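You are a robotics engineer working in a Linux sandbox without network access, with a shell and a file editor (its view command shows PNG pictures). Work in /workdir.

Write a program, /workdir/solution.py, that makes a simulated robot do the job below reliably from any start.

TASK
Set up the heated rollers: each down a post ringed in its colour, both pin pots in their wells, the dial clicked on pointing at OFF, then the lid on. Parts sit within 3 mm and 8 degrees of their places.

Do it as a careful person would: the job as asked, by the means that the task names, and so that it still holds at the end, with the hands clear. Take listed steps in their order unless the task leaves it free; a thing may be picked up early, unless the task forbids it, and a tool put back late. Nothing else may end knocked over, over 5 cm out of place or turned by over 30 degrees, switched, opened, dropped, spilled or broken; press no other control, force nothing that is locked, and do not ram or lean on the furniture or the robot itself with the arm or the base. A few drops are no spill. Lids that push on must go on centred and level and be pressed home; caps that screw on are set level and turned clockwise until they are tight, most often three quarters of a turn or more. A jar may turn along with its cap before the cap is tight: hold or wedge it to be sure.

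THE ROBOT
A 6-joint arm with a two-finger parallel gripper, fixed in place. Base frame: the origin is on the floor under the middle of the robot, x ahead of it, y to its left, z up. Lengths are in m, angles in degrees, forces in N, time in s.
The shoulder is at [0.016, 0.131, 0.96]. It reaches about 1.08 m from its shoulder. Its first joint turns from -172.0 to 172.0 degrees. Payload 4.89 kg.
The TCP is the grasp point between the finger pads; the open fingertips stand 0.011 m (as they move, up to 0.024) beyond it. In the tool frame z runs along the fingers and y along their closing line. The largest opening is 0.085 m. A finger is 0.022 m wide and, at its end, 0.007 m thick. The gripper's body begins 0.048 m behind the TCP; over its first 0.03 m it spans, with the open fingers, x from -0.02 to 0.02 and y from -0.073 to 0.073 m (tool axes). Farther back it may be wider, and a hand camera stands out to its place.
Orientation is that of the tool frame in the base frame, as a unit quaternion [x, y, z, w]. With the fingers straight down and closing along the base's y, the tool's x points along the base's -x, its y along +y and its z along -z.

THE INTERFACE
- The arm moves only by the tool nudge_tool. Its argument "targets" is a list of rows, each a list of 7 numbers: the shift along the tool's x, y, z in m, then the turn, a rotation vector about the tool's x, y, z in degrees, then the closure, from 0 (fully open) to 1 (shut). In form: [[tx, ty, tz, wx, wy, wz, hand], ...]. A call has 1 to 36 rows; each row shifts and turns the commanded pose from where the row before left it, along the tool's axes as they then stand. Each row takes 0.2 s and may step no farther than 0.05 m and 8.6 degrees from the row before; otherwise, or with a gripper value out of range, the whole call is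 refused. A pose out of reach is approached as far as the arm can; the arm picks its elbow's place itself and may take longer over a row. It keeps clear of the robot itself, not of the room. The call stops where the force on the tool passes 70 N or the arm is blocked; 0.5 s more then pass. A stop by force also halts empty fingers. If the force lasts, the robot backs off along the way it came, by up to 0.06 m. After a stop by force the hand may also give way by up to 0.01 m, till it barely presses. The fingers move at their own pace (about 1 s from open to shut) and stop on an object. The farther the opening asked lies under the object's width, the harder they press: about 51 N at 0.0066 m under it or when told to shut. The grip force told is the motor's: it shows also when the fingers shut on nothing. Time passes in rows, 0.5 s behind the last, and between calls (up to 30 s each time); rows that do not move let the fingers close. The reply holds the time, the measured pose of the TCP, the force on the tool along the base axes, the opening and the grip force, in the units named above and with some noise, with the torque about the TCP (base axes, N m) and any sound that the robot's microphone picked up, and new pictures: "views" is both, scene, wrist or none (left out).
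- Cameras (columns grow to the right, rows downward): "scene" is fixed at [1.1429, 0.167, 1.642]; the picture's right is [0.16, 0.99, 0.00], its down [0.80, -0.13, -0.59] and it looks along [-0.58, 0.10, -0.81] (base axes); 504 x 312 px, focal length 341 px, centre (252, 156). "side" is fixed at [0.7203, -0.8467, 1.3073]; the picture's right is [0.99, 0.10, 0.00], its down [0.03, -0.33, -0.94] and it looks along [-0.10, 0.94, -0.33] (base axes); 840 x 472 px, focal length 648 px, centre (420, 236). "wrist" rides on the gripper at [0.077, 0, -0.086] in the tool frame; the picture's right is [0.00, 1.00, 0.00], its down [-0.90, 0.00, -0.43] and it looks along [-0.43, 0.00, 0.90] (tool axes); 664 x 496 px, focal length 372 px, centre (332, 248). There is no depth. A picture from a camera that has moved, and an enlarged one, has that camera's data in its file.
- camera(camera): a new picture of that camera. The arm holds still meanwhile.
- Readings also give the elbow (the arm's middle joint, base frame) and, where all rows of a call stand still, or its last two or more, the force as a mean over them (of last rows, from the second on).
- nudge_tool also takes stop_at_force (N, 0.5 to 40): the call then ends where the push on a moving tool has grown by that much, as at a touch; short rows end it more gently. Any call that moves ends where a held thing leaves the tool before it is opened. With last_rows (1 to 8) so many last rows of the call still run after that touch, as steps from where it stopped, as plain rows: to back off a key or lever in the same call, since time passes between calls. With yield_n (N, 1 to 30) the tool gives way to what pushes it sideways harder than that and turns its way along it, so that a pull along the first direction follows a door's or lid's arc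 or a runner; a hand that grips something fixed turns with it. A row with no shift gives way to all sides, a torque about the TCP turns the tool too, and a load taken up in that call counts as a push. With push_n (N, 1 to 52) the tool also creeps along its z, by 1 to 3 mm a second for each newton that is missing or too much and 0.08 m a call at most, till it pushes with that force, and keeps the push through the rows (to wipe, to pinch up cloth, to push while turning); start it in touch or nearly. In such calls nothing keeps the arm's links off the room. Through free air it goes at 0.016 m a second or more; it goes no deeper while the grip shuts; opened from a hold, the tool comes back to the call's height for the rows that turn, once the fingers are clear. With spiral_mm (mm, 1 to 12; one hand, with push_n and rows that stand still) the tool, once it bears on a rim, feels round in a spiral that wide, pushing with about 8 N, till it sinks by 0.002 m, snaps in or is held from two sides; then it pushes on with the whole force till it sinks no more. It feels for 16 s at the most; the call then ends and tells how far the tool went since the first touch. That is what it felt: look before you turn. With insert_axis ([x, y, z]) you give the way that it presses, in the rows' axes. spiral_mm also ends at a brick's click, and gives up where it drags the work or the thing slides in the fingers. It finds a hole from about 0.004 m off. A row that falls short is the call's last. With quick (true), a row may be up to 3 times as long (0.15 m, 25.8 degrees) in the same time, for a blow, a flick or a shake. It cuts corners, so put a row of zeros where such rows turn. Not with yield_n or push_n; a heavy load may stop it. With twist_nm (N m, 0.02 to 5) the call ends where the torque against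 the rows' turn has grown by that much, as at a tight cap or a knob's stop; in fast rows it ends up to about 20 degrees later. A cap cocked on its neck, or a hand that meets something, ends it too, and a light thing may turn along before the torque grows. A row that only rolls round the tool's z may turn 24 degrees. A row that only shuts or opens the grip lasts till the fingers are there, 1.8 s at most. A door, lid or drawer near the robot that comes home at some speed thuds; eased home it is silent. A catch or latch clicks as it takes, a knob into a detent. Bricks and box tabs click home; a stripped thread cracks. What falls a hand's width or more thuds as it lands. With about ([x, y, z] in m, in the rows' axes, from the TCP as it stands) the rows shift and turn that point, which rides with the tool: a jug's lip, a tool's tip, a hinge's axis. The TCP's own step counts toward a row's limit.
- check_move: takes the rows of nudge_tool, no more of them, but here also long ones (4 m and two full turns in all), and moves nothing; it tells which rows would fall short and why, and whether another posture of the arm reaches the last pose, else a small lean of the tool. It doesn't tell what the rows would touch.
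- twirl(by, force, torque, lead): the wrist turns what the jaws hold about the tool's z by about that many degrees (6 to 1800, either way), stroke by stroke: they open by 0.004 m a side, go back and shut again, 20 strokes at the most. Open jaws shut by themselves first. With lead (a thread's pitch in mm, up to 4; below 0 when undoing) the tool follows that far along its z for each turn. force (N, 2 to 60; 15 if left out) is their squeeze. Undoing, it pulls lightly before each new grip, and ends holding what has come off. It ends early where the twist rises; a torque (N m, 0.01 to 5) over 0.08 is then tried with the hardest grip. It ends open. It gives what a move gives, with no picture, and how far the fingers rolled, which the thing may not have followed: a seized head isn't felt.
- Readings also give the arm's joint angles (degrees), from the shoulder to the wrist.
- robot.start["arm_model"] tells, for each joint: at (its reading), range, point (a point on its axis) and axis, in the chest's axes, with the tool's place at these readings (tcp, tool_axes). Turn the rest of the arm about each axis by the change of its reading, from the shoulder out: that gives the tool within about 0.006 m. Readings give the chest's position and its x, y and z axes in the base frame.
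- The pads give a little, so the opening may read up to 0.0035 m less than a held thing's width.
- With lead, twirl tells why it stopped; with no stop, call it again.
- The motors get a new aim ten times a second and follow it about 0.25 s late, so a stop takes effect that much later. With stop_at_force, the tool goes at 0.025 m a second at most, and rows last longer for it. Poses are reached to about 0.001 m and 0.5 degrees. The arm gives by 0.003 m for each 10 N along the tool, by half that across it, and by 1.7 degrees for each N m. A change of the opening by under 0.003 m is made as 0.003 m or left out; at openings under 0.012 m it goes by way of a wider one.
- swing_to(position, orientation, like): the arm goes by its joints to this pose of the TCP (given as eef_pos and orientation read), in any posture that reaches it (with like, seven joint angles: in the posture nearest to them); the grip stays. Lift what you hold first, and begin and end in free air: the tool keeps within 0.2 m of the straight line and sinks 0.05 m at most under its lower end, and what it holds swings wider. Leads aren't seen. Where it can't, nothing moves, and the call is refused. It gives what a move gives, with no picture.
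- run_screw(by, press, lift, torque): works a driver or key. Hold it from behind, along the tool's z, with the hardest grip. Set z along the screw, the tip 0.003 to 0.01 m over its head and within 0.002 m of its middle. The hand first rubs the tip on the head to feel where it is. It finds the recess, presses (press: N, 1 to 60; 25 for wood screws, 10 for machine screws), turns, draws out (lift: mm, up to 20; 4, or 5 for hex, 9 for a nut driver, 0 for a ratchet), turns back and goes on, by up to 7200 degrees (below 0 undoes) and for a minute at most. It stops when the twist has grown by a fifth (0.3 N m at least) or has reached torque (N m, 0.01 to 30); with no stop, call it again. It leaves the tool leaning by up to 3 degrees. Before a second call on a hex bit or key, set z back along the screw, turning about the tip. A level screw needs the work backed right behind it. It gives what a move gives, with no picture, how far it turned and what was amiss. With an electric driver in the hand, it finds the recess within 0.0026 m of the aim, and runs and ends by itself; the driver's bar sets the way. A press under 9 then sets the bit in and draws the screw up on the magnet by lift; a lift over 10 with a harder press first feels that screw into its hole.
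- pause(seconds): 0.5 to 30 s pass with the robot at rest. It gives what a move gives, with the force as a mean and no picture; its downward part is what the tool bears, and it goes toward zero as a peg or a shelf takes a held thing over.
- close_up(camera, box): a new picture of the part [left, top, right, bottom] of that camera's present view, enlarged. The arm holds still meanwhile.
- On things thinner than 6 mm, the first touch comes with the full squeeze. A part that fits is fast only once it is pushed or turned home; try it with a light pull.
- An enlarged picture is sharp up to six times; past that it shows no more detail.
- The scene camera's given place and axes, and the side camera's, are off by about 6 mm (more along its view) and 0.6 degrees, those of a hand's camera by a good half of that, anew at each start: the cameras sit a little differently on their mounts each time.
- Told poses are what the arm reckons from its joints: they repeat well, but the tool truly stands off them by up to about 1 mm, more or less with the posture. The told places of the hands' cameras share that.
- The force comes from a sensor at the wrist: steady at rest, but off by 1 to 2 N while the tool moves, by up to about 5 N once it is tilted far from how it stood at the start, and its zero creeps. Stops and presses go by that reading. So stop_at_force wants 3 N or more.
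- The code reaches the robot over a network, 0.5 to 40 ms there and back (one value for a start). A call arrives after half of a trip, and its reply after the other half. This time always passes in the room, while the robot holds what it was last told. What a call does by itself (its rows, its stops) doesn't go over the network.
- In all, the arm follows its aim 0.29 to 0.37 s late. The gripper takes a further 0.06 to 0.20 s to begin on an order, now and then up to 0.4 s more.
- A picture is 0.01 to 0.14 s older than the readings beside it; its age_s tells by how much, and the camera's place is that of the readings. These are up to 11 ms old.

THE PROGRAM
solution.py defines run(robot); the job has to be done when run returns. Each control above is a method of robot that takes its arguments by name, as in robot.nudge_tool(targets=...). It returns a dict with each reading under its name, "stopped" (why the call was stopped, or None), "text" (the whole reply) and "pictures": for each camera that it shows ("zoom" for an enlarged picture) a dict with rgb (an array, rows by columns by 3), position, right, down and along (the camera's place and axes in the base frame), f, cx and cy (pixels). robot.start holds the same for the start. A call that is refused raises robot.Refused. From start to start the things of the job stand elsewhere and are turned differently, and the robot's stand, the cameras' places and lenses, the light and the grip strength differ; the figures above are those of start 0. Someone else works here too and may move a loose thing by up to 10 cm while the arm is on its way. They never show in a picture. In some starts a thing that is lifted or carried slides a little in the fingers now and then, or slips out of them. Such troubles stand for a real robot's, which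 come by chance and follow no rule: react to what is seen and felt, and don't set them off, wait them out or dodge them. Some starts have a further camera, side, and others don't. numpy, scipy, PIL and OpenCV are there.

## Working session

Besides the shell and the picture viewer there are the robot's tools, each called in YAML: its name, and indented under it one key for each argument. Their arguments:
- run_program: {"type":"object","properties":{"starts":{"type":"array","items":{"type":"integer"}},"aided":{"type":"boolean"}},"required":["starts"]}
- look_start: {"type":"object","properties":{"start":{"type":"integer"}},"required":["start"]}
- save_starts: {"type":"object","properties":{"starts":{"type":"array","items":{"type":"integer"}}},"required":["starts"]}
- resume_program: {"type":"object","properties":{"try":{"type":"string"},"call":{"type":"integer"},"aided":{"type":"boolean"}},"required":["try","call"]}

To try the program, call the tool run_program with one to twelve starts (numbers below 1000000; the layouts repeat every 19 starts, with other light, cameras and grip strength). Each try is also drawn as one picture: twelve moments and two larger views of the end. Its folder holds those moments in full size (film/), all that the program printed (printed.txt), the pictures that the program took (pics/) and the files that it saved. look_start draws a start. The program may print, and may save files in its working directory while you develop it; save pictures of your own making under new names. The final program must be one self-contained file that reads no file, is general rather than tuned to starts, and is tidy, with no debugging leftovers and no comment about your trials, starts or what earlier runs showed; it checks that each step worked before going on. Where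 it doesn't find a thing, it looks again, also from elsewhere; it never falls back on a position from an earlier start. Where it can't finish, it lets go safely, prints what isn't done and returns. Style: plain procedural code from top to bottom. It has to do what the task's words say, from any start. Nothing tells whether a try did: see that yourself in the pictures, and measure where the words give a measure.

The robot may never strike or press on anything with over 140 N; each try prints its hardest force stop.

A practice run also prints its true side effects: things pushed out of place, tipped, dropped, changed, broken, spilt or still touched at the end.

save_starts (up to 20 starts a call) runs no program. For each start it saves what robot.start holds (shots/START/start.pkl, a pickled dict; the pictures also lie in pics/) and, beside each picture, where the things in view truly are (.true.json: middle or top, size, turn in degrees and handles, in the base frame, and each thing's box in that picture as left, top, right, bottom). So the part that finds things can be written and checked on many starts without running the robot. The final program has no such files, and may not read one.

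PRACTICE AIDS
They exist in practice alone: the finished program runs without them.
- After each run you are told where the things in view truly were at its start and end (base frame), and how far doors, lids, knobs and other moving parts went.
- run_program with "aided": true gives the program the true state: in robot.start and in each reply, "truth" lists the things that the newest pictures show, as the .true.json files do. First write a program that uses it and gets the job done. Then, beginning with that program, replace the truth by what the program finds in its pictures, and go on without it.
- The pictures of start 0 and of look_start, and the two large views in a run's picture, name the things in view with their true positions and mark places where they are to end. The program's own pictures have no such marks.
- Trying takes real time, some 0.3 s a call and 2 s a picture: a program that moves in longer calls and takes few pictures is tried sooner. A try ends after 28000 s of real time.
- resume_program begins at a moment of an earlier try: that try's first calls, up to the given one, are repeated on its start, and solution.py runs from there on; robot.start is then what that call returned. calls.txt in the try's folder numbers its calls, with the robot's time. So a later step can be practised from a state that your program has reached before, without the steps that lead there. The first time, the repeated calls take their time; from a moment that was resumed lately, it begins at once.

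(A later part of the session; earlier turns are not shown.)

```bash
cd /workdir && cat build.sh && bash build.sh final && wc solution.py && sed -n 1,420p solution.py
```

```text
cat parts/a_head.py parts/b_arm.py parts/c_pic.py parts/d_case.py parts/e_find.py parts/f_plan.py parts/g_do.py parts/z_state.py > solution.py
if [ "$1" = final ]; then grep -v '# DEV$' solution.py > /tmp/s.py; mv /tmp/s.py solution.py; fi
python3 -c "import ast;ast.parse(open('solution.py').read())"
 1147  7784 56089 solution.py
"""Set up the heated rollers: rollers on their posts, pin pots in their wells, dial on, lid on.

The hand camera is calibrated on the coloured rings of the case.  Each part is then found,
measured from close by, gripped, looked at in the hand, lowered by touch and checked in its place.
"""
from types import SimpleNamespace

import cv2
import numpy as np
from scipy.spatial.transform import Rotation

UP = np.array([0.0, 0.0, 1.0])
CAMERA = np.array([0.077, 0.0, -0.086])      # the hand camera's place in the tool frame
OPEN = 0.085
TIP = 0.0235                                 # how far the nearly shut fingertips stand beyond the TCP

# The case, in the frame of its deck: x toward the dial, y toward the pink row, z up.
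PITCH = 0.052
PLACES = {"pink": [(i * PITCH, PITCH) for i in (-1.5, -0.5, 0.5, 1.5)],
          "teal": [(i * PITCH, 0.0) for i in (-1.5, -0.5, 0.5, 1.5)],
          "yellow": [(i * PITCH, -PITCH) for i in (-0.5, 0.5)],
          "pot": [(i * PITCH, -PITCH) for i in (-1.5, 1.5)],
          "dial": [(0.146, -0.040)],
          "lid": [(0.0, 0.0)]}
ROLLERS = ("pink", "teal", "yellow")
POSTS = [(kind, place) for kind in ROLLERS for place in PLACES[kind]]
PANEL_Z = -0.008
BOARD_Z = -0.0415

# The parts.  A part's frame has its origin in the middle of its top, z up, x along slot, arrow or handle.
WIDTH = {"pink": 0.036, "teal": 0.030, "yellow": 0.024, "pot": 0.030, "dial": 0.030, "lid": 0.014}
HEIGHT = {"pink": 0.062, "teal": 0.062, "yellow": 0.062, "pot": 0.045, "dial": 0.017, "lid": 0.098}
PAINT = {"pink": (185, 103, 133), "teal": (44, 130, 135), "yellow": (182, 156, 55), "pot": (165, 165, 178),
         "dial": (190, 190, 194), "lid": (66, 53, 74), "deck": (170, 170, 170)}
GRIP_DEPTH = {"pink": 0.026, "teal": 0.026, "yellow": 0.026, "pot": 0.022, "dial": 0.013, "lid": 0.016}
SEAT_Z = {"pink": 0.0, "teal": 0.0, "yellow": 0.0, "pot": 0.0, "dial": PANEL_Z + 0.001, "lid": PANEL_Z}
ENTRY_Z = {"pink": 0.048, "teal": 0.048, "yellow": 0.048, "pot": 0.011, "dial": 0.003, "lid": 0.0}
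TINT_SPREAD = {"pink": 0.14, "teal": 0.45, "yellow": 0.35, "pot": 0.07, "dial": 0.08, "lid": 0.13}


# ---------------------------------------------------------------- geometry

def turn(vector):
    """Rotation matrix of a rotation vector in radians."""
    return cv2.Rodrigues(np.asarray(vector, float))[0]


def spin(degrees):
    return turn(UP * np.radians(degrees))


def turn_of(R):
    return Rotation.from_matrix(R).as_rotvec()


def unit(v):
    return v / (np.linalg.norm(v, axis=-1, keepdims=True) + 1e-12)


def heading(v):
    return np.degrees(np.arctan2(v[1], v[0]))


def wrap(angle, period=360.0):
    return (angle + period / 2) % period - period / 2


def slant(R):
    """Degrees by which a part's axis is off the vertical."""
    return np.degrees(np.arccos(np.clip(R[2, 2], -1, 1)))


def facing(yaw, lean=0.0):
    """Tool axes: fingers down, camera looking toward yaw, fingertips swung back by lean."""
    return spin(yaw) @ np.diag([-1.0, 1.0, -1.0]) @ turn([0, np.radians(lean), 0])


def part(kind, p, R):
    return SimpleNamespace(kind=kind, p=p, R=R)


def middle(thing):
    return thing.p - thing.R[:, 2] * HEIGHT[thing.kind] / 2


def flip(thing):
    """Take the other end of a part for its top."""
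    thing.p, thing.R = 2 * middle(thing) - thing.p, thing.R * [1, -1, -1]


def angle_between(one, other):
    return np.degrees(np.linalg.norm(turn_of(one.R @ other.R.T)))


def seated(S, kind, place, yaw=0.0):
    """A part as it sits in its place."""
    return part(kind, on_case(S, *place, SEAT_Z[kind] + HEIGHT[kind]), spin(S.yaw + yaw))


def on_case(S, x, y, z=0.0):
    return S.deck + spin(S.yaw) @ [x, y, z]


def in_case(S, points):
    return (np.asarray(points) - S.deck) @ spin(S.yaw)


def outside_case(S, point):
    """How far a point lies outside the case, seen from above; below zero within it."""
    return (abs(in_case(S, point)[:2] - [0.03, 0]) - [0.15, 0.09]).max()


def circle(radius, z=0.0, count=48):
    angles = np.linspace(0, 2 * np.pi, count, endpoint=False)
    return np.c_[radius * np.cos(angles), radius * np.sin(angles), np.full(count, z)]


def oblong(length, width, z=0.0, corner=0.0):
    """Outline of a rectangle with rounded corners."""
    return np.vstack([circle(corner, z, 12) + [x * (length / 2 - corner), y * (width / 2 - corner), 0]
                      for x in (-1, 1) for y in (-1, 1)])


def plane(centre, yaw, half, cell):
    """A level square grid of points; its rows run along yaw."""
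    ticks = np.arange(-round(half / cell), round(half / cell) + 1) * cell
    x, y = np.meshgrid(ticks, ticks)
    return centre + np.dstack([x, y, 0 * x]) @ spin(yaw).T


# ---------------------------------------------------------------- the arm

def chain(S, angles):
    """Points and axes of the joints, and the tool's pose, at these joint angles."""
    model = S.robot.start["arm_model"]
    R, shift = np.array(S.robot.start["chest axes"]).T, np.array(S.robot.start["chest position"])
    points, axes = [], []
    for angle, at, point, axis in zip(angles, model["at"], model["point"], model["axis"]):
        points.append(R @ point + shift)
        axes.append(R @ axis)
        R = R @ turn(np.multiply(axis, np.radians(angle - at)))
        shift = points[-1] - R @ point
    return np.array(points), np.array(axes), R @ model["tcp"] + shift, R @ np.array(model["tool_axes"]).T


def split_turn(S, p, R):
    """An orientation as the swing of the fingers from straight down, and a yaw within the wrist's range."""
    axis = np.cross(-UP, R[:, 2])
    swing = axis / (np.linalg.norm(axis) + 1e-12) * np.arccos(np.clip(-R[2, 2], -1, 1))
    out = p - 0.24 * R[:, 2] - S.base
    azimuth = heading(out) - np.degrees(np.arcsin(min(1.0, 0.133 / np.hypot(*out[:2]))))
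    return swing, azimuth + wrap(heading(-(turn(-swing) @ R)[:, 0]) - azimuth), azimuth


def posture(S, p, R):
    """The joints' points with the tool at this pose, or None if it is out of comfortable reach."""
    _, yaw, azimuth = split_turn(S, p, R)
    low, high = np.array(S.robot.start["arm_model"]["range"]).T
    angles = np.array([azimuth, 30.0, 0.0, 70.0, 100.0, 90.0, azimuth - yaw])
    for _ in range(25):
        points, axes, tcp, tool = chain(S, angles)
        miss = np.r_[p - tcp, 0.2 * turn_of(R @ tool.T)]
        if np.linalg.norm(miss) < 0.001:
            inside = (np.minimum(angles - low, high - angles) > 12) | (low == high)
            return points if inside.all() and 20 < angles[5] < 160 else None
        J = np.vstack([np.cross(axes, tcp - points).T, 0.2 * axes.T])
        step = np.degrees(J.T @ np.linalg.solve(J @ J.T + 1e-5 * np.eye(6), miss))
        angles = angles + step * min(1.0, 25 / np.abs(step).max())
    return None


def note(S, reply):
    S.reply = reply
    S.clicked = S.clicked or any(sound in str(reply.get("heard")) for sound in ("snap", "click"))
    S.p, S.R = np.array(reply["eef_pos"]), Rotation.from_quat(reply["orientation"]).as_matrix()
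    return reply["stopped"]


def nudge(S, rows, **options):
    """Run rows of six numbers with the present grip; tell why they were stopped, if they were."""
    for first in range(0, len(rows), 36):
        targets = [[float(v) for v in row] + [S.closure] for row in rows[first:first + 36]]
        if note(S, S.robot.nudge_tool(targets=targets, **options)):
            break
    return S.reply["stopped"]


def move(S, *poses, step=0.045, settle=1, **options):
    """Go in straight lines through the poses (p, R), turning the way that the wrist's range allows."""
    rows, p, R = [], S.p, S.R
    for goal, axes in poses:
        (swing0, yaw0, _), (swing1, yaw1, _), start = split_turn(S, p, R), split_turn(S, goal, axes), p
        angle = np.hypot(yaw1 - yaw0, np.degrees(np.linalg.norm(swing1 - swing0))) + 1e-9
        count = int(np.ceil(max(np.linalg.norm(goal - p) / step, angle / 7)))
        for t in np.arange(1, count + 1) / count:
            p1, R1 = start + t * (goal - start), turn(swing0 + t * (swing1 - swing0)) @ facing(yaw0 + t * (yaw1 - yaw0))
            rows.append(np.r_[R.T @ (p1 - p), np.degrees(turn_of(R.T @ R1))])
            p, R = p1, R1
    return nudge(S, rows + [np.zeros(6)] * settle, **options)


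def travel(S, p, R, **options):
    """Go up to the travelling height, across, and down to this pose."""
    height = max(S.safe_z, min(S.p[2], p[2]))
    lift, drop = np.r_[S.p[:2], max(S.p[2], height)], np.r_[p[:2], max(p[2], height)]
    poses = [(lift, S.R)] * int(lift[2] > S.p[2] + 0.005) + [(drop, R)] + [(p, R)] * int(drop[2] > p[2])
    return move(S, *poses, **options)


def push(S, force, **options):
    """Push along the fingers, then come back by as much as the arm gave."""
    nudge(S, [np.zeros(6)] * 12, push_n=force, **options)
    move(S, (S.p + 0.0004 * max(S.reply["force"][2], 0) * UP, S.R), step=0.004)


def set_jaws(S, opening):
    S.closure = float(np.clip(1 - opening / OPEN, 0, 1))
    nudge(S, [np.zeros(6)])


# ---------------------------------------------------------------- pictures

def lab_of(rgb):
    return cv2.cvtColor(np.float32(np.atleast_2d(rgb)[None] if np.ndim(rgb) < 3 else rgb) / 255, cv2.COLOR_RGB2Lab).squeeze()


def tint_of(rgb):
    """Colour without brightness: the logarithms of red over green and blue over green."""
    rgb = np.float32(rgb) + 4
    return np.log(rgb[..., ::2] / rgb[..., 1:2])


def likeness(rgb, kind):
    """From 0 to 1, how much each pixel has the colour of this kind of part."""
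    off = np.linalg.norm(tint_of(rgb) - tint_of(PAINT[kind]), axis=-1) / TINT_SPREAD[kind]
    return np.nan_to_num(1 / (1 + off ** 4))


def as_view(S, picture):
    """A white-balanced picture with its camera's pose as told."""
    axes = Rotation.from_matrix(np.array([picture["right"], picture["down"], picture["along"]]).T).as_matrix()
    rgb = np.float32(picture["rgb"] / S.white)
    return SimpleNamespace(at=np.array(picture["position"]), axes=axes, f=picture["f"], rgb=rgb, lab=lab_of(rgb),
                           centre=np.array([picture["cx"], picture["cy"]]))


def remount(view, mount):
    """The view with its camera shifted and turned in its own axes."""
    return SimpleNamespace(**{**vars(view), "at": view.at + view.axes @ mount[:3], "axes": view.axes @ turn(mount[3:])})


def cloud_of(thing):
    """Points on the main outline of a thing."""
    return thing.p + shape_of(thing.kind)[0][0] @ thing.R.T


def project(view, points):
    local = (points - view.at) @ view.axes
    return local[..., :2] / np.maximum(local[..., 2:], 1e-3) * view.f + view.centre


def sample(image, pixels):
    """The image at these pixels; NaN outside it."""
    flat = np.float32(np.clip(pixels - 0.5, -9, 9999)).reshape(len(pixels), -1, 2)
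    values = cv2.remap(image, flat[..., 0], flat[..., 1], cv2.INTER_LINEAR, borderValue=(np.nan,) * 4)
    return values.reshape(pixels.shape[:-1] + image.shape[2:])


def snap(S, point=None, half=0.0):
    """A picture from the hand camera: the whole view, or enlarged to this far round a point."""
    if point is None:
        return remount(as_view(S, S.robot.camera(camera="wrist")["pictures"]["wrist"]), S.mount)
    whole = S.robot.start["pictures"]["wrist"]
    size = np.array(whole["rgb"].shape[1::-1])
    local = (S.R.T @ (point - S.p) - CAMERA) @ S.lens
    box = np.minimum(size * half * whole["f"] / np.linalg.norm(local) / size[1], size / 2)
    middle = np.clip(local[:2] / local[2] * whole["f"] + [whole["cx"], whole["cy"]], box, size - box)
    reply = S.robot.close_up(camera="wrist", box=[int(round(v)) for v in np.r_[middle - box, middle + box]])
    return remount(as_view(S, reply["pictures"]["zoom"]), S.mount)


def look_at(S, target, distance, yaw, lean=15.0):
    """Bring the hand camera to see a point, as nearly with this yaw, lean and line of sight as the reach allows."""
    outward = unit((target - S.base) * [1, 1, 0])
    for slope in np.arange(0, 0.9, 0.1):
        for turned in (0, 25, -25, 50, -50):
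            R = facing(yaw + turned, lean)
            R = turn(np.cross(outward, UP) * slope) @ R
            p = target - distance * (R @ [-0.26, 0, 0.966]) - R @ CAMERA
            if posture(S, p, R) is not None:
                return not travel(S, p, R)
    return False


# ---------------------------------------------------------------- fitting shapes to edges

def shape_of(kind):
    """The convex outlines of a thing: points, the colour change at the edge, and the side they face if flat."""
    def toward(colour):
        return unit((lab_of(PAINT[colour]) - lab_of(PAINT["deck"])) * [0, 1, 1])

    slot, darker = oblong(0.016, 0.007), np.array([-1.0, 0, 0])
    if kind == "case":
        deck = (np.vstack([oblong(0.2125, 0.1572, z) for z in (0, PANEL_Z)]), np.array([0.5, -0.5, 0.5]), None)
        rings = [(circle(WIDTH[colour] / 2 + 0.0028) + [*place, 0], toward(colour), UP) for colour, place in POSTS]
        return [deck] + rings + [(slot + [*place, HEIGHT[colour]], darker, UP) for colour, place in POSTS]
    if kind == "lid":
        handle = [oblong(0.060 - cut, 0.014 - cut, z, 0.002) for cut, z in ((0.003, 0), (0, -0.002), (0, -0.018), (0.003, -0.02))]
        return [(np.vstack(handle), np.array([-0.4, 0.7, -0.7]), None),
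                (np.vstack([oblong(0.222, 0.166, z) for z in (-0.02, -HEIGHT[kind])]), np.array([0.0, 1.5, -2.0]), None)]
    radius, top, foot = WIDTH[kind] / 2, *((0.0012, 0.0) if kind == "dial" else (0.0008, 0.0008))
    body = np.vstack([circle(radius - top, 0), circle(radius, -top), circle(radius, foot - HEIGHT[kind])])
    if kind == "pot":
        return [(body, None, None)]
    if kind == "dial":
        return [(body, None, None), (np.array([[0, -0.0035, 0], [0, 0.0035, 0], [0.0133, 0, 0]]), np.array([-0.5, 0.7, 0]), UP)]
    return [(body, toward(kind), None), (slot, darker, UP)]


def trace(view, cloud, weights, reach, count):
    """Points round the silhouette of a convex cloud, the nearest real edges, their normals and their strengths."""
    pixels = project(view, cloud)
    order = cv2.convexHull(np.float32(pixels), returnPoints=False)[:, 0]
    sides = pixels[np.roll(order, -1)] - pixels[order]
    lengths = np.linalg.norm(sides, axis=1)
    along = (np.arange(count) + 0.5) / count * lengths.sum()
    k = np.searchsorted(np.cumsum(lengths), along)
    share = ((np.cumsum(lengths)[k] - along) / lengths[k])[:, None]
    points = share * cloud[order[k]] + (1 - share) * cloud[np.roll(order, -1)[k]]
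    normals = unit(sides[k][:, ::-1] * [1, -1])
    scale = view.f / np.linalg.norm(points - view.at, axis=1)
    span = int(reach * scale.mean() * 2) + 5
    lines = project(view, points)[:, None] + normals[:, None] * np.arange(-span, span + 1)[:, None] / 2
    profile = cv2.GaussianBlur(sample(view.lab, lines), (5, 1), 0)
    change = profile[:, :-6] - profile[:, 6:]
    change = np.linalg.norm(change * [0.7, 1.5, 1.5], axis=2) if weights is None else change @ weights
    inside = ~np.isnan(change).any(1)
    change = np.nan_to_num(change)
    rows, best = np.arange(count), np.clip(change.argmax(1), 1, change.shape[1] - 2)
    left, peak, right = (change[rows, best + i] for i in (-1, 0, 1))
    offset = best + 3 - span + np.clip((left - right) / np.minimum(2 * (left - 2 * peak + right), -1e-6), -0.5, 0.5)
    found = lines[:, span] + normals * offset[:, None] / 2
    strength = np.where(peak >= np.maximum(left, right), peak, 0.0)
    return points[inside], found[inside], (normals / scale[:, None])[inside], strength[inside]


def fit(views, kind, p, R, doubt, reaches=(0.004, 0.002, 0.001, 0.001), outlines=None):
    """Fit a thing's pose to the edges in some views.

    doubt gives the expected error of its place (m) and turn (rad) in base axes and, if it has
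    twelve numbers, of the camera's mount.  The result's match is, for each outline, the share
    of it that lies on an edge.
    """
    doubt = np.r_[doubt, np.zeros(12 - len(doubt))]
    shape, x = [outline for n, outline in enumerate(shape_of(kind)) if outlines is None or n in outlines], np.zeros(12)

    def misses(x):
        R1, moved = turn(x[3:6]) @ R, [remount(view, x[6:]) for view in views]
        return np.concatenate([((project(moved[i], p + x[:3] + local @ R1.T) - found) * normals).sum(1)
                               for i, local, found, normals in seen] + [[]])

    for reach in reaches:
        p1, R1, seen, strengths, owners = p + x[:3], turn(x[3:6]) @ R, [], [[]], [[]]
        for i, view in enumerate(remount(view, x[6:]) for view in views):
            for number, (cloud, weights, side) in enumerate(shape):
                if side is None or unit(view.at - p1) @ R1 @ side > 0.3:
                    size = np.ptp(cloud[:, :2], axis=0).min()
                    points, found, normals, strength = trace(view, p1 + cloud @ R1.T, weights, min(reach, size / 2), 64 if size < 0.1 else 200)
                    seen.append((i, (points - p1) @ R1, found, normals))
                    strengths.append(strength)
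                    owners.append(np.full(len(points), number))
        strong, owners, noise = np.concatenate(strengths) > 2.5, np.concatenate(owners), max(reach / 4, 0.00025)
        for _ in range(3):
            miss = misses(x)
            J = np.array([(misses(x + 1e-3 * step) - miss) * 1e3 if step.any() else 0 * miss for step in np.diag(doubt)])
            weight = strong / (noise ** 2 + miss ** 2) / 8
            x = x - doubt * np.linalg.solve(J * weight @ J.T + np.eye(12), J @ (weight * miss) + x / (doubt + 1e-12))
    good = strong & (abs(misses(x)) < 0.0006)
    match = np.array([good[owners == n].sum() / max((owners == n).sum(), 32) for n in range(len(shape))])
    return SimpleNamespace(kind=kind, p=p + x[:3], R=turn(x[3:6]) @ R, mount=x[6:], match=match)


# ---------------------------------------------------------------- the case

def match_case(view, centre, half, heights, yaws, cell):
    """Score, deck centre and yaw of the best match of the case's colours in a view."""
    grid = plane(np.zeros(3), 0, 0.17, cell)
    pattern = np.zeros(grid.shape, np.float32) + lab_of(PAINT["lid"])
    pattern[(abs(grid[..., 0]) < 0.106) & (abs(grid[..., 1]) < 0.079)] = lab_of(PAINT["deck"])
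    for colour, place in POSTS:
        pattern[np.linalg.norm(grid[..., :2] - place, axis=2) < WIDTH[colour] / 2 + 0.003] = lab_of(PAINT[colour])
    rows, columns = abs(grid[:, 0, 1]) < 0.088, grid[0, :, 0] > -0.115
    pattern, corner = pattern[rows][:, columns] * np.float32([0.4, 1, 1]), grid[rows][:, columns][0, 0]
    best = (0.0, None, None)
    for z in heights:
        for yaw in yaws:
            ground = plane(np.r_[centre[:2], z], yaw, half, cell)
            image = sample(view.lab, project(view, ground))
            filler = np.random.default_rng(0).normal([50, 0, 0], 1, image.shape)
            image = np.float32(np.where(np.isnan(image), filler, image) * [0.4, 1, 1])
            _, score, _, (x, y) = cv2.minMaxLoc(cv2.matchTemplate(image, pattern, cv2.TM_CCOEFF_NORMED))
            if score > best[0]:
                best = (score, ground[y, x] - spin(yaw) @ corner, yaw)
    return best


def overviews(S, level):
    """Views to look for the case in: those of the start, or of where it last stood, and then a sweep of the room."""
    if S.deck is None:
        yield from (as_view(S, S.robot.start["pictures"][name]) for name in ("scene", "wrist"))
    elif look_at(S, S.deck, 0.36, S.yaw + 90):
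        yield snap(S)
    for azimuth in heading(S.p - S.base) + np.array([0, 45, -45, 90, -90]):
        look_at(S, np.r_[(S.base + spin(azimuth) @ [0.62, 0, 0])[:2], level], 0.45, azimuth)
        yield snap(S)
        yield as_view(S, S.robot.camera(camera="scene")["pictures"]["scene"])


def find_case(S):
    """Find the case roughly, look at it from above, and then measure it.  Tells whether that worked."""
```

```bash
cd /workdir && sed -n 420,780p solution.py
```

```text
    """Find the case roughly, look at it from above, and then measure it.  Tells whether that worked."""
    first = S.deck is None
    level = S.base[2] - 0.15 if first else S.deck[2]
    for view in overviews(S, level):
        score, deck, yaw = match_case(view, S.base, 1.1, [level], range(0, 360, 10), 0.005)
        if score > 0.4 and look_at(S, deck, 0.33, yaw + 90):
            heights = level + np.arange(-0.06, 0.061, 0.012) if first else [level]
            score, deck, yaw = match_case(snap(S), deck, 0.3, heights, yaw + np.arange(-10, 11, 2), 0.0025)
            if score > (0.6 if first else 0.45) and calibrate(S, deck, yaw):
                return True
    return False


def shown_outlines(S):
    """The numbers of the case's outlines that show: the deck, and at each post its ring or its roller's slot."""
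    return [0] + [1 + n + len(POSTS) * (post in S.filled) for n, post in enumerate(POSTS)]


def calibrate(S, deck, yaw):
    """Fit the case's pose to views from all round; the first time also the camera's mount and its colour cast."""
    first = S.deck is None
    stations = [(0.36, 90, 25), (0.25, 90, -15), (0.2, 135, 0), (0.2, 225, 0), (0.32, 180, 5), (0.2, 45, 0), (0.32, 0, 5), (0.2, -45, 0)]
    views = [snap(S) for distance, side, lean in stations if look_at(S, deck, distance + 0.07 * (not first), yaw + side, lean)]
    doubt = [0.01, 0.01, 0.01, 0, 0, 0.04] + [0.004] * 3 + [0.008] * 3 if first else [0.01, 0.01, 0, 0, 0, 0.04]
    case = fit(views, "case", deck, spin(yaw), doubt, (0.012, 0.008, 0.005, 0.003, 0.002, 0.001, 0.001), shown_outlines(S))
    if len(views) < 4 or np.median(case.match) < (0.6 if first else 0.4):
        return False
    S.deck, S.yaw, S.refound = case.p, heading(case.R[:, 0]), not first
    if first:
        S.mount, S.safe_z = case.mount, case.p[2] + 0.16
        bare = np.array([on_case(S, x * PITCH, y * PITCH) for x in (-1, 0, 1) for y in (-0.5, 0.5)])
        colours = np.vstack([sample(view.rgb, project(remount(view, S.mount), bare)) for view in views])
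        S.white = np.nanmedian(colours / colours[:, 1:2], axis=0)
    return True


def follow_case(S):
    """Measure the case in the present view and follow a small shift of it.  False if it is not about where it was."""
    case = fit([snap(S)], "case", S.deck, spin(S.yaw), [0.002, 0.002, 0, 0, 0, 0.01], (0.004, 0.002, 0.001), shown_outlines(S))
    shift = np.linalg.norm(case.p - S.deck)
    if case.match.max() < 0.55 or shift > 0.005:
        return False
    if shift > (0.0008 if (case.match > 0.6).sum() > 2 else 0.003):
        S.deck, S.yaw = case.p, heading(case.R[:, 0])
    return True


# ---------------------------------------------------------------- finding the parts

def mark_yaw(view, kind, p, R):
    """Direction of a roller's slot or the dial's arrow in the part's own frame, or None if there is none."""
    grid = plane(np.zeros(3), 0, 0.0135, 0.0005)
    lab, radius = np.nan_to_num(sample(view.lab, project(view, p + grid @ R.T))), np.linalg.norm(grid, axis=2)
    if kind == "dial":
        red = (lab[..., 1] > 12) & (radius < 0.0135)
        return heading(grid[red].mean(0)) if 60 < red.sum() < 450 else None
    face = np.median(lab[(radius > 0.009) & (radius < 0.011), 0])
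    dark = np.clip(0.9 * face - lab[..., 0], 0, 0.15 * face) * (radius < 0.010)
    if np.median(lab[radius < 0.003, 0]) > 0.85 * face:
        return None
    return np.degrees(np.angle((dark * (grid[..., 0] + 1j * grid[..., 1]) ** 2).sum())) / 2


def shows_socket(view, p):
    """Whether the level face at p has a small dark hole in its middle, as the dial's underside has."""
    hole, face = (sample(view.lab, project(view, p + circle(radius)))[:, 0] for radius in (0.0015, 0.009))
    return np.median(hole) < 0.75 * face.min()


def spot_standing(view, kind, centre, half):
    """Upright round parts of one kind whose tops are about level with centre and within half of it."""
    ground = plane(centre, 0, half + 0.02, 0.001)
    pixels = project(view, ground)
    rgb, lab = sample(view.rgb, pixels), sample(view.lab, pixels)
    radius = WIDTH[kind] / 2
    distance = np.linalg.norm(plane(np.zeros(3), 0, 0.02, 0.001), axis=2)
    ring = np.float32((distance > (0.009 if kind in ROLLERS else 0)) & (distance < radius - 0.001))
    face = cv2.filter2D(likeness(cv2.GaussianBlur(rgb, (3, 3), 0), kind), -1, ring / ring.sum())
    rows, columns = np.nonzero(face[20:-20, 20:-20] > 0.55) + np.array([[20], [20]])
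    rim = np.zeros(face.shape, np.float32)
    for inner, outer in zip(circle(radius * 1000 - 2, 0, 24), circle(radius * 1000 + 2, 0, 24)):
        (x0, y0, _), (x1, y1, _) = np.round([inner, outer]).astype(int)
        step = np.nan_to_num(np.linalg.norm(lab[rows + y0, columns + x0] - lab[rows + y1, columns + x1], axis=1))
        rim[rows, columns] += np.minimum(step / 10, 1) / 24
    if kind in ROLLERS:
        light = np.nan_to_num(lab[..., 0])
        rim *= np.clip(3 - 3 * cv2.blur(light, (5, 5)) / (cv2.filter2D(light, -1, ring / ring.sum()) + 1e-3), 0, 1)
    score = cv2.GaussianBlur(rim * face, (5, 5), 0)
    things = []
    for _ in range(10):
        _, best, _, (column, row) = cv2.minMaxLoc(score)
        if best < 0.3:
            break
        cv2.circle(score, (column, row), 22, 0, -1)
        p = ground[row, column]
        yaw = 0.0 if kind == "pot" else mark_yaw(view, kind, p, np.eye(3))
        if yaw is not None:
            thing = fit([view], kind, p, spin(yaw), [0.003, 0.003, 0.006, 0, 0, 0.2 * (kind != "pot")])
            if thing.match.min() > 0.5:
                things.append(thing)
        elif kind == "dial" and shows_socket(view, p):
            thing = fit([view], kind, p - HEIGHT[kind] * UP, facing(0), [0.003, 0.003, 0.006, 0, 0, 0], outlines=[0])
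            if thing.match[0] > 0.78:
                things.append(thing)
    return things


def spot_oblongs(view, paint, size, centre, half, known):
    """Middles and directions of sharp-edged oblongs in this paint and size that belong to none of the known things."""
    mask = likeness(cv2.GaussianBlur(view.rgb, (3, 3), 0), paint)
    for thing in known:
        cv2.fillConvexPoly(mask, cv2.convexHull(np.int32(project(view, cloud_of(thing)))), 0)
    length, width = (round(side / 0.002) for side in size)
    guesses = []
    for yaw in range(0, 180, 10):
        ground = plane(centre, yaw, half + 0.03, 0.002)
        pixels = project(view, ground)
        lab, rim = sample(view.lab, pixels), 0.0
        for axis, extent, kernel in ((0, width, (length, 1)), (1, length, (1, width))):
            step = np.nan_to_num(np.linalg.norm(np.roll(lab, 1, axis) - np.roll(lab, -1, axis), axis=2))
            edge = cv2.dilate(cv2.blur(np.minimum(step / 12, 1), kernel), np.ones((3, 3)))
            rim = rim + (np.roll(edge, extent // 2 + 1, axis) + np.roll(edge, -(extent // 2) - 1, axis)) / 4
        score = (rim * cv2.blur(np.nan_to_num(sample(mask, pixels)), (length - 2, width - 2)))[15:-15, 15:-15]
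        for row, column in np.argwhere((score > 0.45) & (score == cv2.dilate(score, np.ones((9, 9))))):
            guesses.append((score[row, column], ground[row + 15, column + 15], yaw))
    oblongs = []
    for _, p, yaw in sorted(guesses, key=lambda guess: -guess[0]):
        if all(np.linalg.norm(p - other) > 0.02 for other, _ in oblongs):
            oblongs.append((p, yaw))
    return oblongs[:6]


def cap_side(view, pot):
    """How much bluer a lying pot is at the end taken for its top than at the other: its cap is bluish."""
    axis, sight = pot.R[:, 2], view.at - pot.p
    side = unit(sight - axis * (axis @ sight)) * WIDTH["pot"] / 2
    band = np.linspace(0.002, 0.007, 12)[:, None]
    cap, foot = (sample(view.rgb, project(view, pot.p + side - axis * depth)) for depth in (band, HEIGHT["pot"] - band))
    return np.nan_to_num(np.median(tint_of(cap)[:, 1] - tint_of(foot)[:, 1]))


def fit_lying(view, kind, p, yaw):
    """The best fit of a round part on its side, level or with one end raised; None if it is poor."""
    fits = []
    for tip in (0.0, 0.45, -0.45):
        R = spin(yaw) @ turn([0, np.pi / 2 + tip, 0])
        top = p + unit(view.at - p) * abs(tip) * 0.025 + R[:, 2] * HEIGHT[kind] / 2
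        fits.append(fit([view], kind, top, R, [0.006, 0.006, 0.008, 0.2, 0.2, 0.2], (0.008, 0.004, 0.002, 0.001), [0]))
    thing = max(fits, key=lambda thing: thing.match[0])
    if kind == "pot" and cap_side(view, thing) < 0:
        flip(thing)
    good = thing.match[0] > (0.78 if kind == "dial" else 0.6) and (kind != "pot" or cap_side(view, thing) > 0.03)
    return thing if good else None


def spot(S, view, floor, half):
    """All the parts that a view shows standing or lying about level with the point floor, within half of it."""
    things = [thing for kind in ROLLERS + ("pot", "dial") for thing in spot_standing(view, kind, floor + HEIGHT[kind] * UP, half)]
    doubt = [0.01, 0.01, 0.02, 0.2, 0.2, 0.1] if "lid" in S.carried else [0.006, 0.006, 0.004, 0, 0, 0.1]
    for p, yaw in spot_oblongs(view, "lid", (0.060, WIDTH["lid"]), floor + (HEIGHT["lid"] - 0.008) * UP, half, []):
        thing = fit([view], "lid", p + 0.008 * UP, spin(yaw), doubt, (0.007, 0.005, 0.004, 0.002, 0.001), [0])
        if thing.match[0] > (0.4 if outside_case(S, thing.p) > 0.075 else 0.75):      # the case's rim has the lid's colour
            things.append(thing)
    known = things + [seated(S, *place) for place in S.filled]
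    for kind in ROLLERS + ("pot",) + ("dial",) * ("dial" in S.carried):
        level = floor + (WIDTH[kind] / 2 - 0.004) * UP
        for p, yaw in spot_oblongs(view, "dial" if kind == "pot" else kind, (HEIGHT[kind], WIDTH[kind]), level, half, known):
            things.append(fit_lying(view, kind, p, yaw))
    return [thing for thing in things if thing]


# ---------------------------------------------------------------- room for the hand

def obstacles(S, besides):
    """Points on the tops of the case and of all known things; each stands for a column under it."""
    panel = plane(np.array([0.03, 0, 0.0]), 0, 0.15, 0.01).reshape(-1, 3)
    panel[(abs(panel[:, :2]) > [0.111, 0.081]).any(1), 2] = PANEL_Z
    posts = [oblong(0.015, 0.006, ENTRY_Z[kind])[::12] + [*place, 0] for kind, place in POSTS]
    points = [S.deck + np.vstack([panel[abs(panel[:, 1]) < 0.091]] + posts) @ spin(S.yaw).T]
    for thing in S.things + [seated(S, *place) for place in S.filled]:
        if thing is not besides:
            cloud = np.vstack([circle(WIDTH[thing.kind] / 2, -z, 16) for z in np.linspace(0, HEIGHT[thing.kind], 4)])
            if thing.kind == "lid":
                cloud = plane(-0.02 * UP, 0, 0.111, 0.00925).reshape(-1, 3)
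                cloud = np.vstack([cloud[abs(cloud[:, 1]) < 0.084], shape_of("lid")[0][0]])
            points.append(thing.p + cloud @ thing.R.T)
    return np.vstack(points)


def clearance(S, p, R, opening, columns):
    """The least gap between the robot, with its tool at this pose, and the columns or the board."""
    joints = posture(S, p, R)
    if joints is None:
        return -1.0
    half = opening / 2
    fingers = [(0.006, half + 0.004, 0.017, 0.005), (0.006, half + 0.005, 0.006, 0.006), (0.005, half + 0.008, -0.008, 0.008),
               (0, half + 0.013, -0.026, 0.014), (0, half + 0.02, -0.045, 0.018), (0, 0.05, -0.068, 0.022)]
    balls = np.array([(x * i, y * j, z, r) for x, y, z, r in fingers for i in (-1, 1) for j in (-1, 1)]
                     + [(0, 0, -z, 0.042) for z in (0.09, 0.13, 0.17, 0.21)]
                     + [(x, y, -z, r) for x, r in ((0.077, 0.026), (-0.043, 0.019)) for y in (-0.012, 0.012)
                        for z in (0.086 + 0.014 * (x > 0), 0.12, 0.15)])
    balls[:, :3] = p + balls[:, :3] @ R.T
    arm = [joints[4] + t * (joints[3] - joints[4]) for t in (0, 0.25, 0.5)] + [(joints[4] + joints[5]) / 2, joints[5], p - 0.242 * R[:, 2]]
    balls = np.vstack([balls, np.c_[arm, np.full(len(arm), 0.062)]])
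    offset = balls[:, None, :3] - columns
    offset[..., 2] = np.maximum(offset[..., 2], 0)
    gaps = np.linalg.norm(offset, axis=2).min(1) - balls[:, 3]
    above = (balls[:, 2] - balls[:, 3] - S.deck[2] - BOARD_Z)[balls[:, 3] > 0.01]
    return min(gaps.min(), above.min())


def carrying_height(S, kind, start, end):
    """How high the foot of a carried part must be for it and the hand to clear what stands along the way."""
    columns, way = obstacles(S, None), np.linspace(start, end, 40)[:, None, :2]
    beside = np.linalg.norm(way - columns[:, :2], axis=2).min(0) - (0.14 if kind == "lid" else WIDTH[kind] / 2)
    return max((columns[:, 2] - np.interp(beside, [0.03, 0.09], [0, 0.09])).max() + 0.022, S.deck[2] + 0.045)


def grip_pose(thing, yaw):
    """The tool's pose for taking an upright part from above, turned by yaw from the part's own direction."""
    R = thing.R @ facing(yaw)
    return thing.p + (GRIP_DEPTH[thing.kind] - TIP) * R[:, 2], R


def plan_pick(S, thing, place):
    """The best turn of the hand on a part, and the part's turn in its place; None if there is no room or reach."""
    kind, columns, best = thing.kind, obstacles(S, thing), (-np.inf, None)
    grips = (0, 180) if kind == "lid" else range(0, 360, 15)
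    turns = {"pot": range(0, 360, 15), "dial": (90,)}.get(kind, (0, 180))

    def rate(pose, opening):
        gap = clearance(S, *pose, opening, columns)
        _, yaw, azimuth = split_turn(S, *pose)
        return min(gap, 0.008) - 1e-5 * abs(yaw - azimuth) - (gap < 0.0005), yaw

    there = {yaw: rate(grip_pose(seated(S, kind, place), yaw), WIDTH[kind] + 0.008) for yaw in range(0, 360, 15)}
    for grip in grips:
        merit_here, yaw_here = rate(grip_pose(thing, grip), WIDTH[kind] + 0.014)
        for yaw in turns:
            merit_there, yaw_there = there[(grip + yaw) % 360]
            best = max(best, (merit_here + merit_there - 1e-5 * abs(yaw_there - yaw_here), (grip, yaw)))
    return best[1] if best[0] > -0.5 else None


def other_grips(thing):
    """Slanted, shallow and endwise grips on a round part: the tool's pose, the span, and the part as taken."""
    kind, height, lying = thing.kind, HEIGHT[thing.kind], 25 < slant(thing.R) < 155
    if lying:
        ways = [(0, angle, along, 0.005, False) for angle in range(15, 121, 5) for along in (0.008, max(height / 2 - 0.012, 0.005))]
        ways += [(roll, 90, 0.0, 0.010, True) for roll in (0, -20, 20)]
    elif slant(thing.R) > 90:
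        ways = [(roll, angle, -0.005, 0.005, False) for roll in range(0, 360, 30) for angle in range(125, 146, 5)]
    else:
        ways = [(roll, angle, 0.008, 0.012, False) for roll in range(0, 360, 30) for angle in range(15, 56, 5)]
        ways += [(roll, 0, height / 2, 0.012, False) for roll in range(0, 180, 10)]
    for end in (1, -1) if lying and kind in ROLLERS else (1,):
        axis = end * thing.R[:, 2]
        for roll, angle, along, beyond, endwise in ways:
            side = turn(axis * np.radians(roll)) @ (unit(UP - axis[2] * axis) if lying else thing.R[:, 0])
            taken = part(kind, middle(thing) + axis * height / 2, np.column_stack([side, np.cross(axis, side), axis]))
            z = -np.cos(np.radians(angle)) * axis - np.sin(np.radians(angle)) * side
            for y in np.outer([1, -1], axis if endwise else taken.R[:, 1]):
                p = middle(thing) + axis * along + z * (beyond - TIP)
                yield p, np.column_stack([np.cross(y, z), y, z]), height if endwise else WIDTH[kind], taken


def resting_poses(S, kind, columns, upright):
    """Poses for a part on clear spots of the board, upright or lying, each with its merit."""
    room = [(np.linalg.norm((columns - foot)[:, :2], axis=1).min(), abs(in_case(S, foot)[1]), foot) for foot in S.spots]
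    spots = [(-0.02 * off if upright else 0.2 * (min(free, 0.1) - off), foot) for free, off, foot in room
             if free > (0.035 if upright else 0.055)]
    for merit, foot in sorted(spots, key=lambda spot: -spot[0])[:5]:
        for yaw in range(0, 360, 30):
            if upright:
                yield merit, part(kind, foot + HEIGHT[kind] * UP, spin(yaw))
            else:
                R = spin(yaw) @ [[0, 0, 1], [0, -1, 0], [1, 0, 0]]
                top = foot + WIDTH[kind] / 2 * UP + R[:, 2] * HEIGHT[kind] / 2
                yield merit + 0.02 * R[:, 2] @ unit(S.base - foot), part(kind, top, R)


def plan_rescue(S, thing):
    """How to take a lying, far or hemmed-in part and stand it on a clear spot, or else lay it on one."""
    columns, grips = obstacles(S, thing), []
    for p, R, span, taken in other_grips(thing):
        lean, upright = np.degrees(np.arccos(min(-R[2, 2], 1))), R[:, 2] @ taken.R[:, 2] < -0.4
        bulk = in_case(S, [p - 0.1 * R[:, 2], p + R @ CAMERA])
        astray = np.clip(abs(bulk[:, 1]) - abs(in_case(S, middle(thing))[1]), 0, None).sum()
        for play, least, cost in ((0.014, 0.001, 0.0), (0.007, -0.002, 0.08)) if lean < 56 else ():
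            gap = clearance(S, p, R, span + play, columns)
            if gap > least:
                merit = min(gap, 0.012) - 0.2 * astray - 1e-4 * abs(lean - 30 * upright) - cost - 0.04 * (not upright)
                grips.append(SimpleNamespace(merit=merit, p=p, R=R, span=span, play=play, taken=taken, upright=upright))
                break
    best, plan = -np.inf, None
    for number, grip in enumerate(sorted(grips, key=lambda grip: -grip.merit)[:60]):
        if plan and (number >= 8 or grip.upright != plan.upright):
            break
        for merit, goal in resting_poses(S, thing.kind, columns, grip.upright):
            carried = goal.R @ grip.taken.R.T
            p, R = goal.p + carried @ (grip.p - grip.taken.p), carried @ grip.R
            gap = clearance(S, p, R, grip.span + 0.02, columns)
            astray = np.clip(in_case(S, [p - 0.24 * R[:, 2], p + R @ CAMERA])[:, 1] - 0.05, 0, None).sum()
            total = grip.merit + merit + min(gap, 0.02) - 0.2 * astray
            if gap > 0.003 and total > best and posture(S, p + 0.15 * UP, R) is not None:
                best, plan, grip.goal = total, grip, goal
    return plan


# ---------------------------------------------------------------- keeping track of the parts

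def free_places(S, kind):
    return [place for place in PLACES[kind] if (kind, place) not in S.filled]


def loose(S, kind):
    return [thing for thing in S.things if thing.kind == kind]


def forget(S, thing):
    S.things = [old for old in S.things if old is not thing]


def foot_of(thing):
    """The point under a part's middle that is level with its lowest point."""
    lowest = thing.p[2] - HEIGHT["lid"] if thing.kind == "lid" else cloud_of(thing)[:, 2].min()
    return np.r_[middle(thing)[:2], lowest]


def remember(S, seen):
    """Put things just seen into the list of loose parts, in place of what was known of those spots.

    Only a part of a kind that has been carried can lie on the case, and none can lie inside it.
    """
    for thing in seen:
        outside = outside_case(S, middle(thing))
        unreal = (outside < 0.075 * (thing.kind == "lid") and thing.kind not in S.carried
                  or outside < 0 and foot_of(thing)[2] < S.deck[2] + PANEL_Z - 0.012)
        placed = any(np.linalg.norm(middle(thing) - middle(seated(S, *place))) < 0.02 for place in S.filled)
        if free_places(S, thing.kind) and not unreal and (thing.kind == "lid" or not placed):
            S.things = [old for old in S.things if np.linalg.norm(middle(old) - middle(thing)) > 0.02
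                        and not old.kind == thing.kind == "lid"] + [thing]


def search(S, thorough=False):
    """Look round the case, ever farther out and from other sides; unless thorough, only till all parts are accounted for."""
    stations = [(0.33, -0.03, 90), (-0.28, -0.03, 90), (0.36, 0.13, 90), (-0.25, 0.14, 90), (0.42, -0.09, 135), (-0.42, 0.04, 90),
                (-0.2, 0.0, 0), (0.5, 0.0, 45), (0.0, 0.16, 90), (0.2, 0.0, 180), (-0.3, -0.08, 135), (0.2, 0.25, 135),
                (-0.55, 0.0, 135), (0.0, -0.1, 45), (0.0, 0.15, 270), (-0.3, 0.35, 45), (0.05, 0.38, 90), (0.45, 0.35, 135)]
    for x, y, yaw in stations:
        if not thorough and all(len(loose(S, kind)) >= len(free_places(S, kind)) for kind in PLACES):
            return
        floor = on_case(S, x, y, BOARD_Z)
        if look_at(S, floor, 0.36, S.yaw + yaw):
            view = snap(S)
            for level in (floor + HEIGHT["pink"] * UP, floor) if thorough else (floor,):
                remember(S, spot(S, view, level, 0.28))


def sits(S, goal):
    """Measure a part in its place, from where the hand is or else from other sides; None if it is not there."""
```

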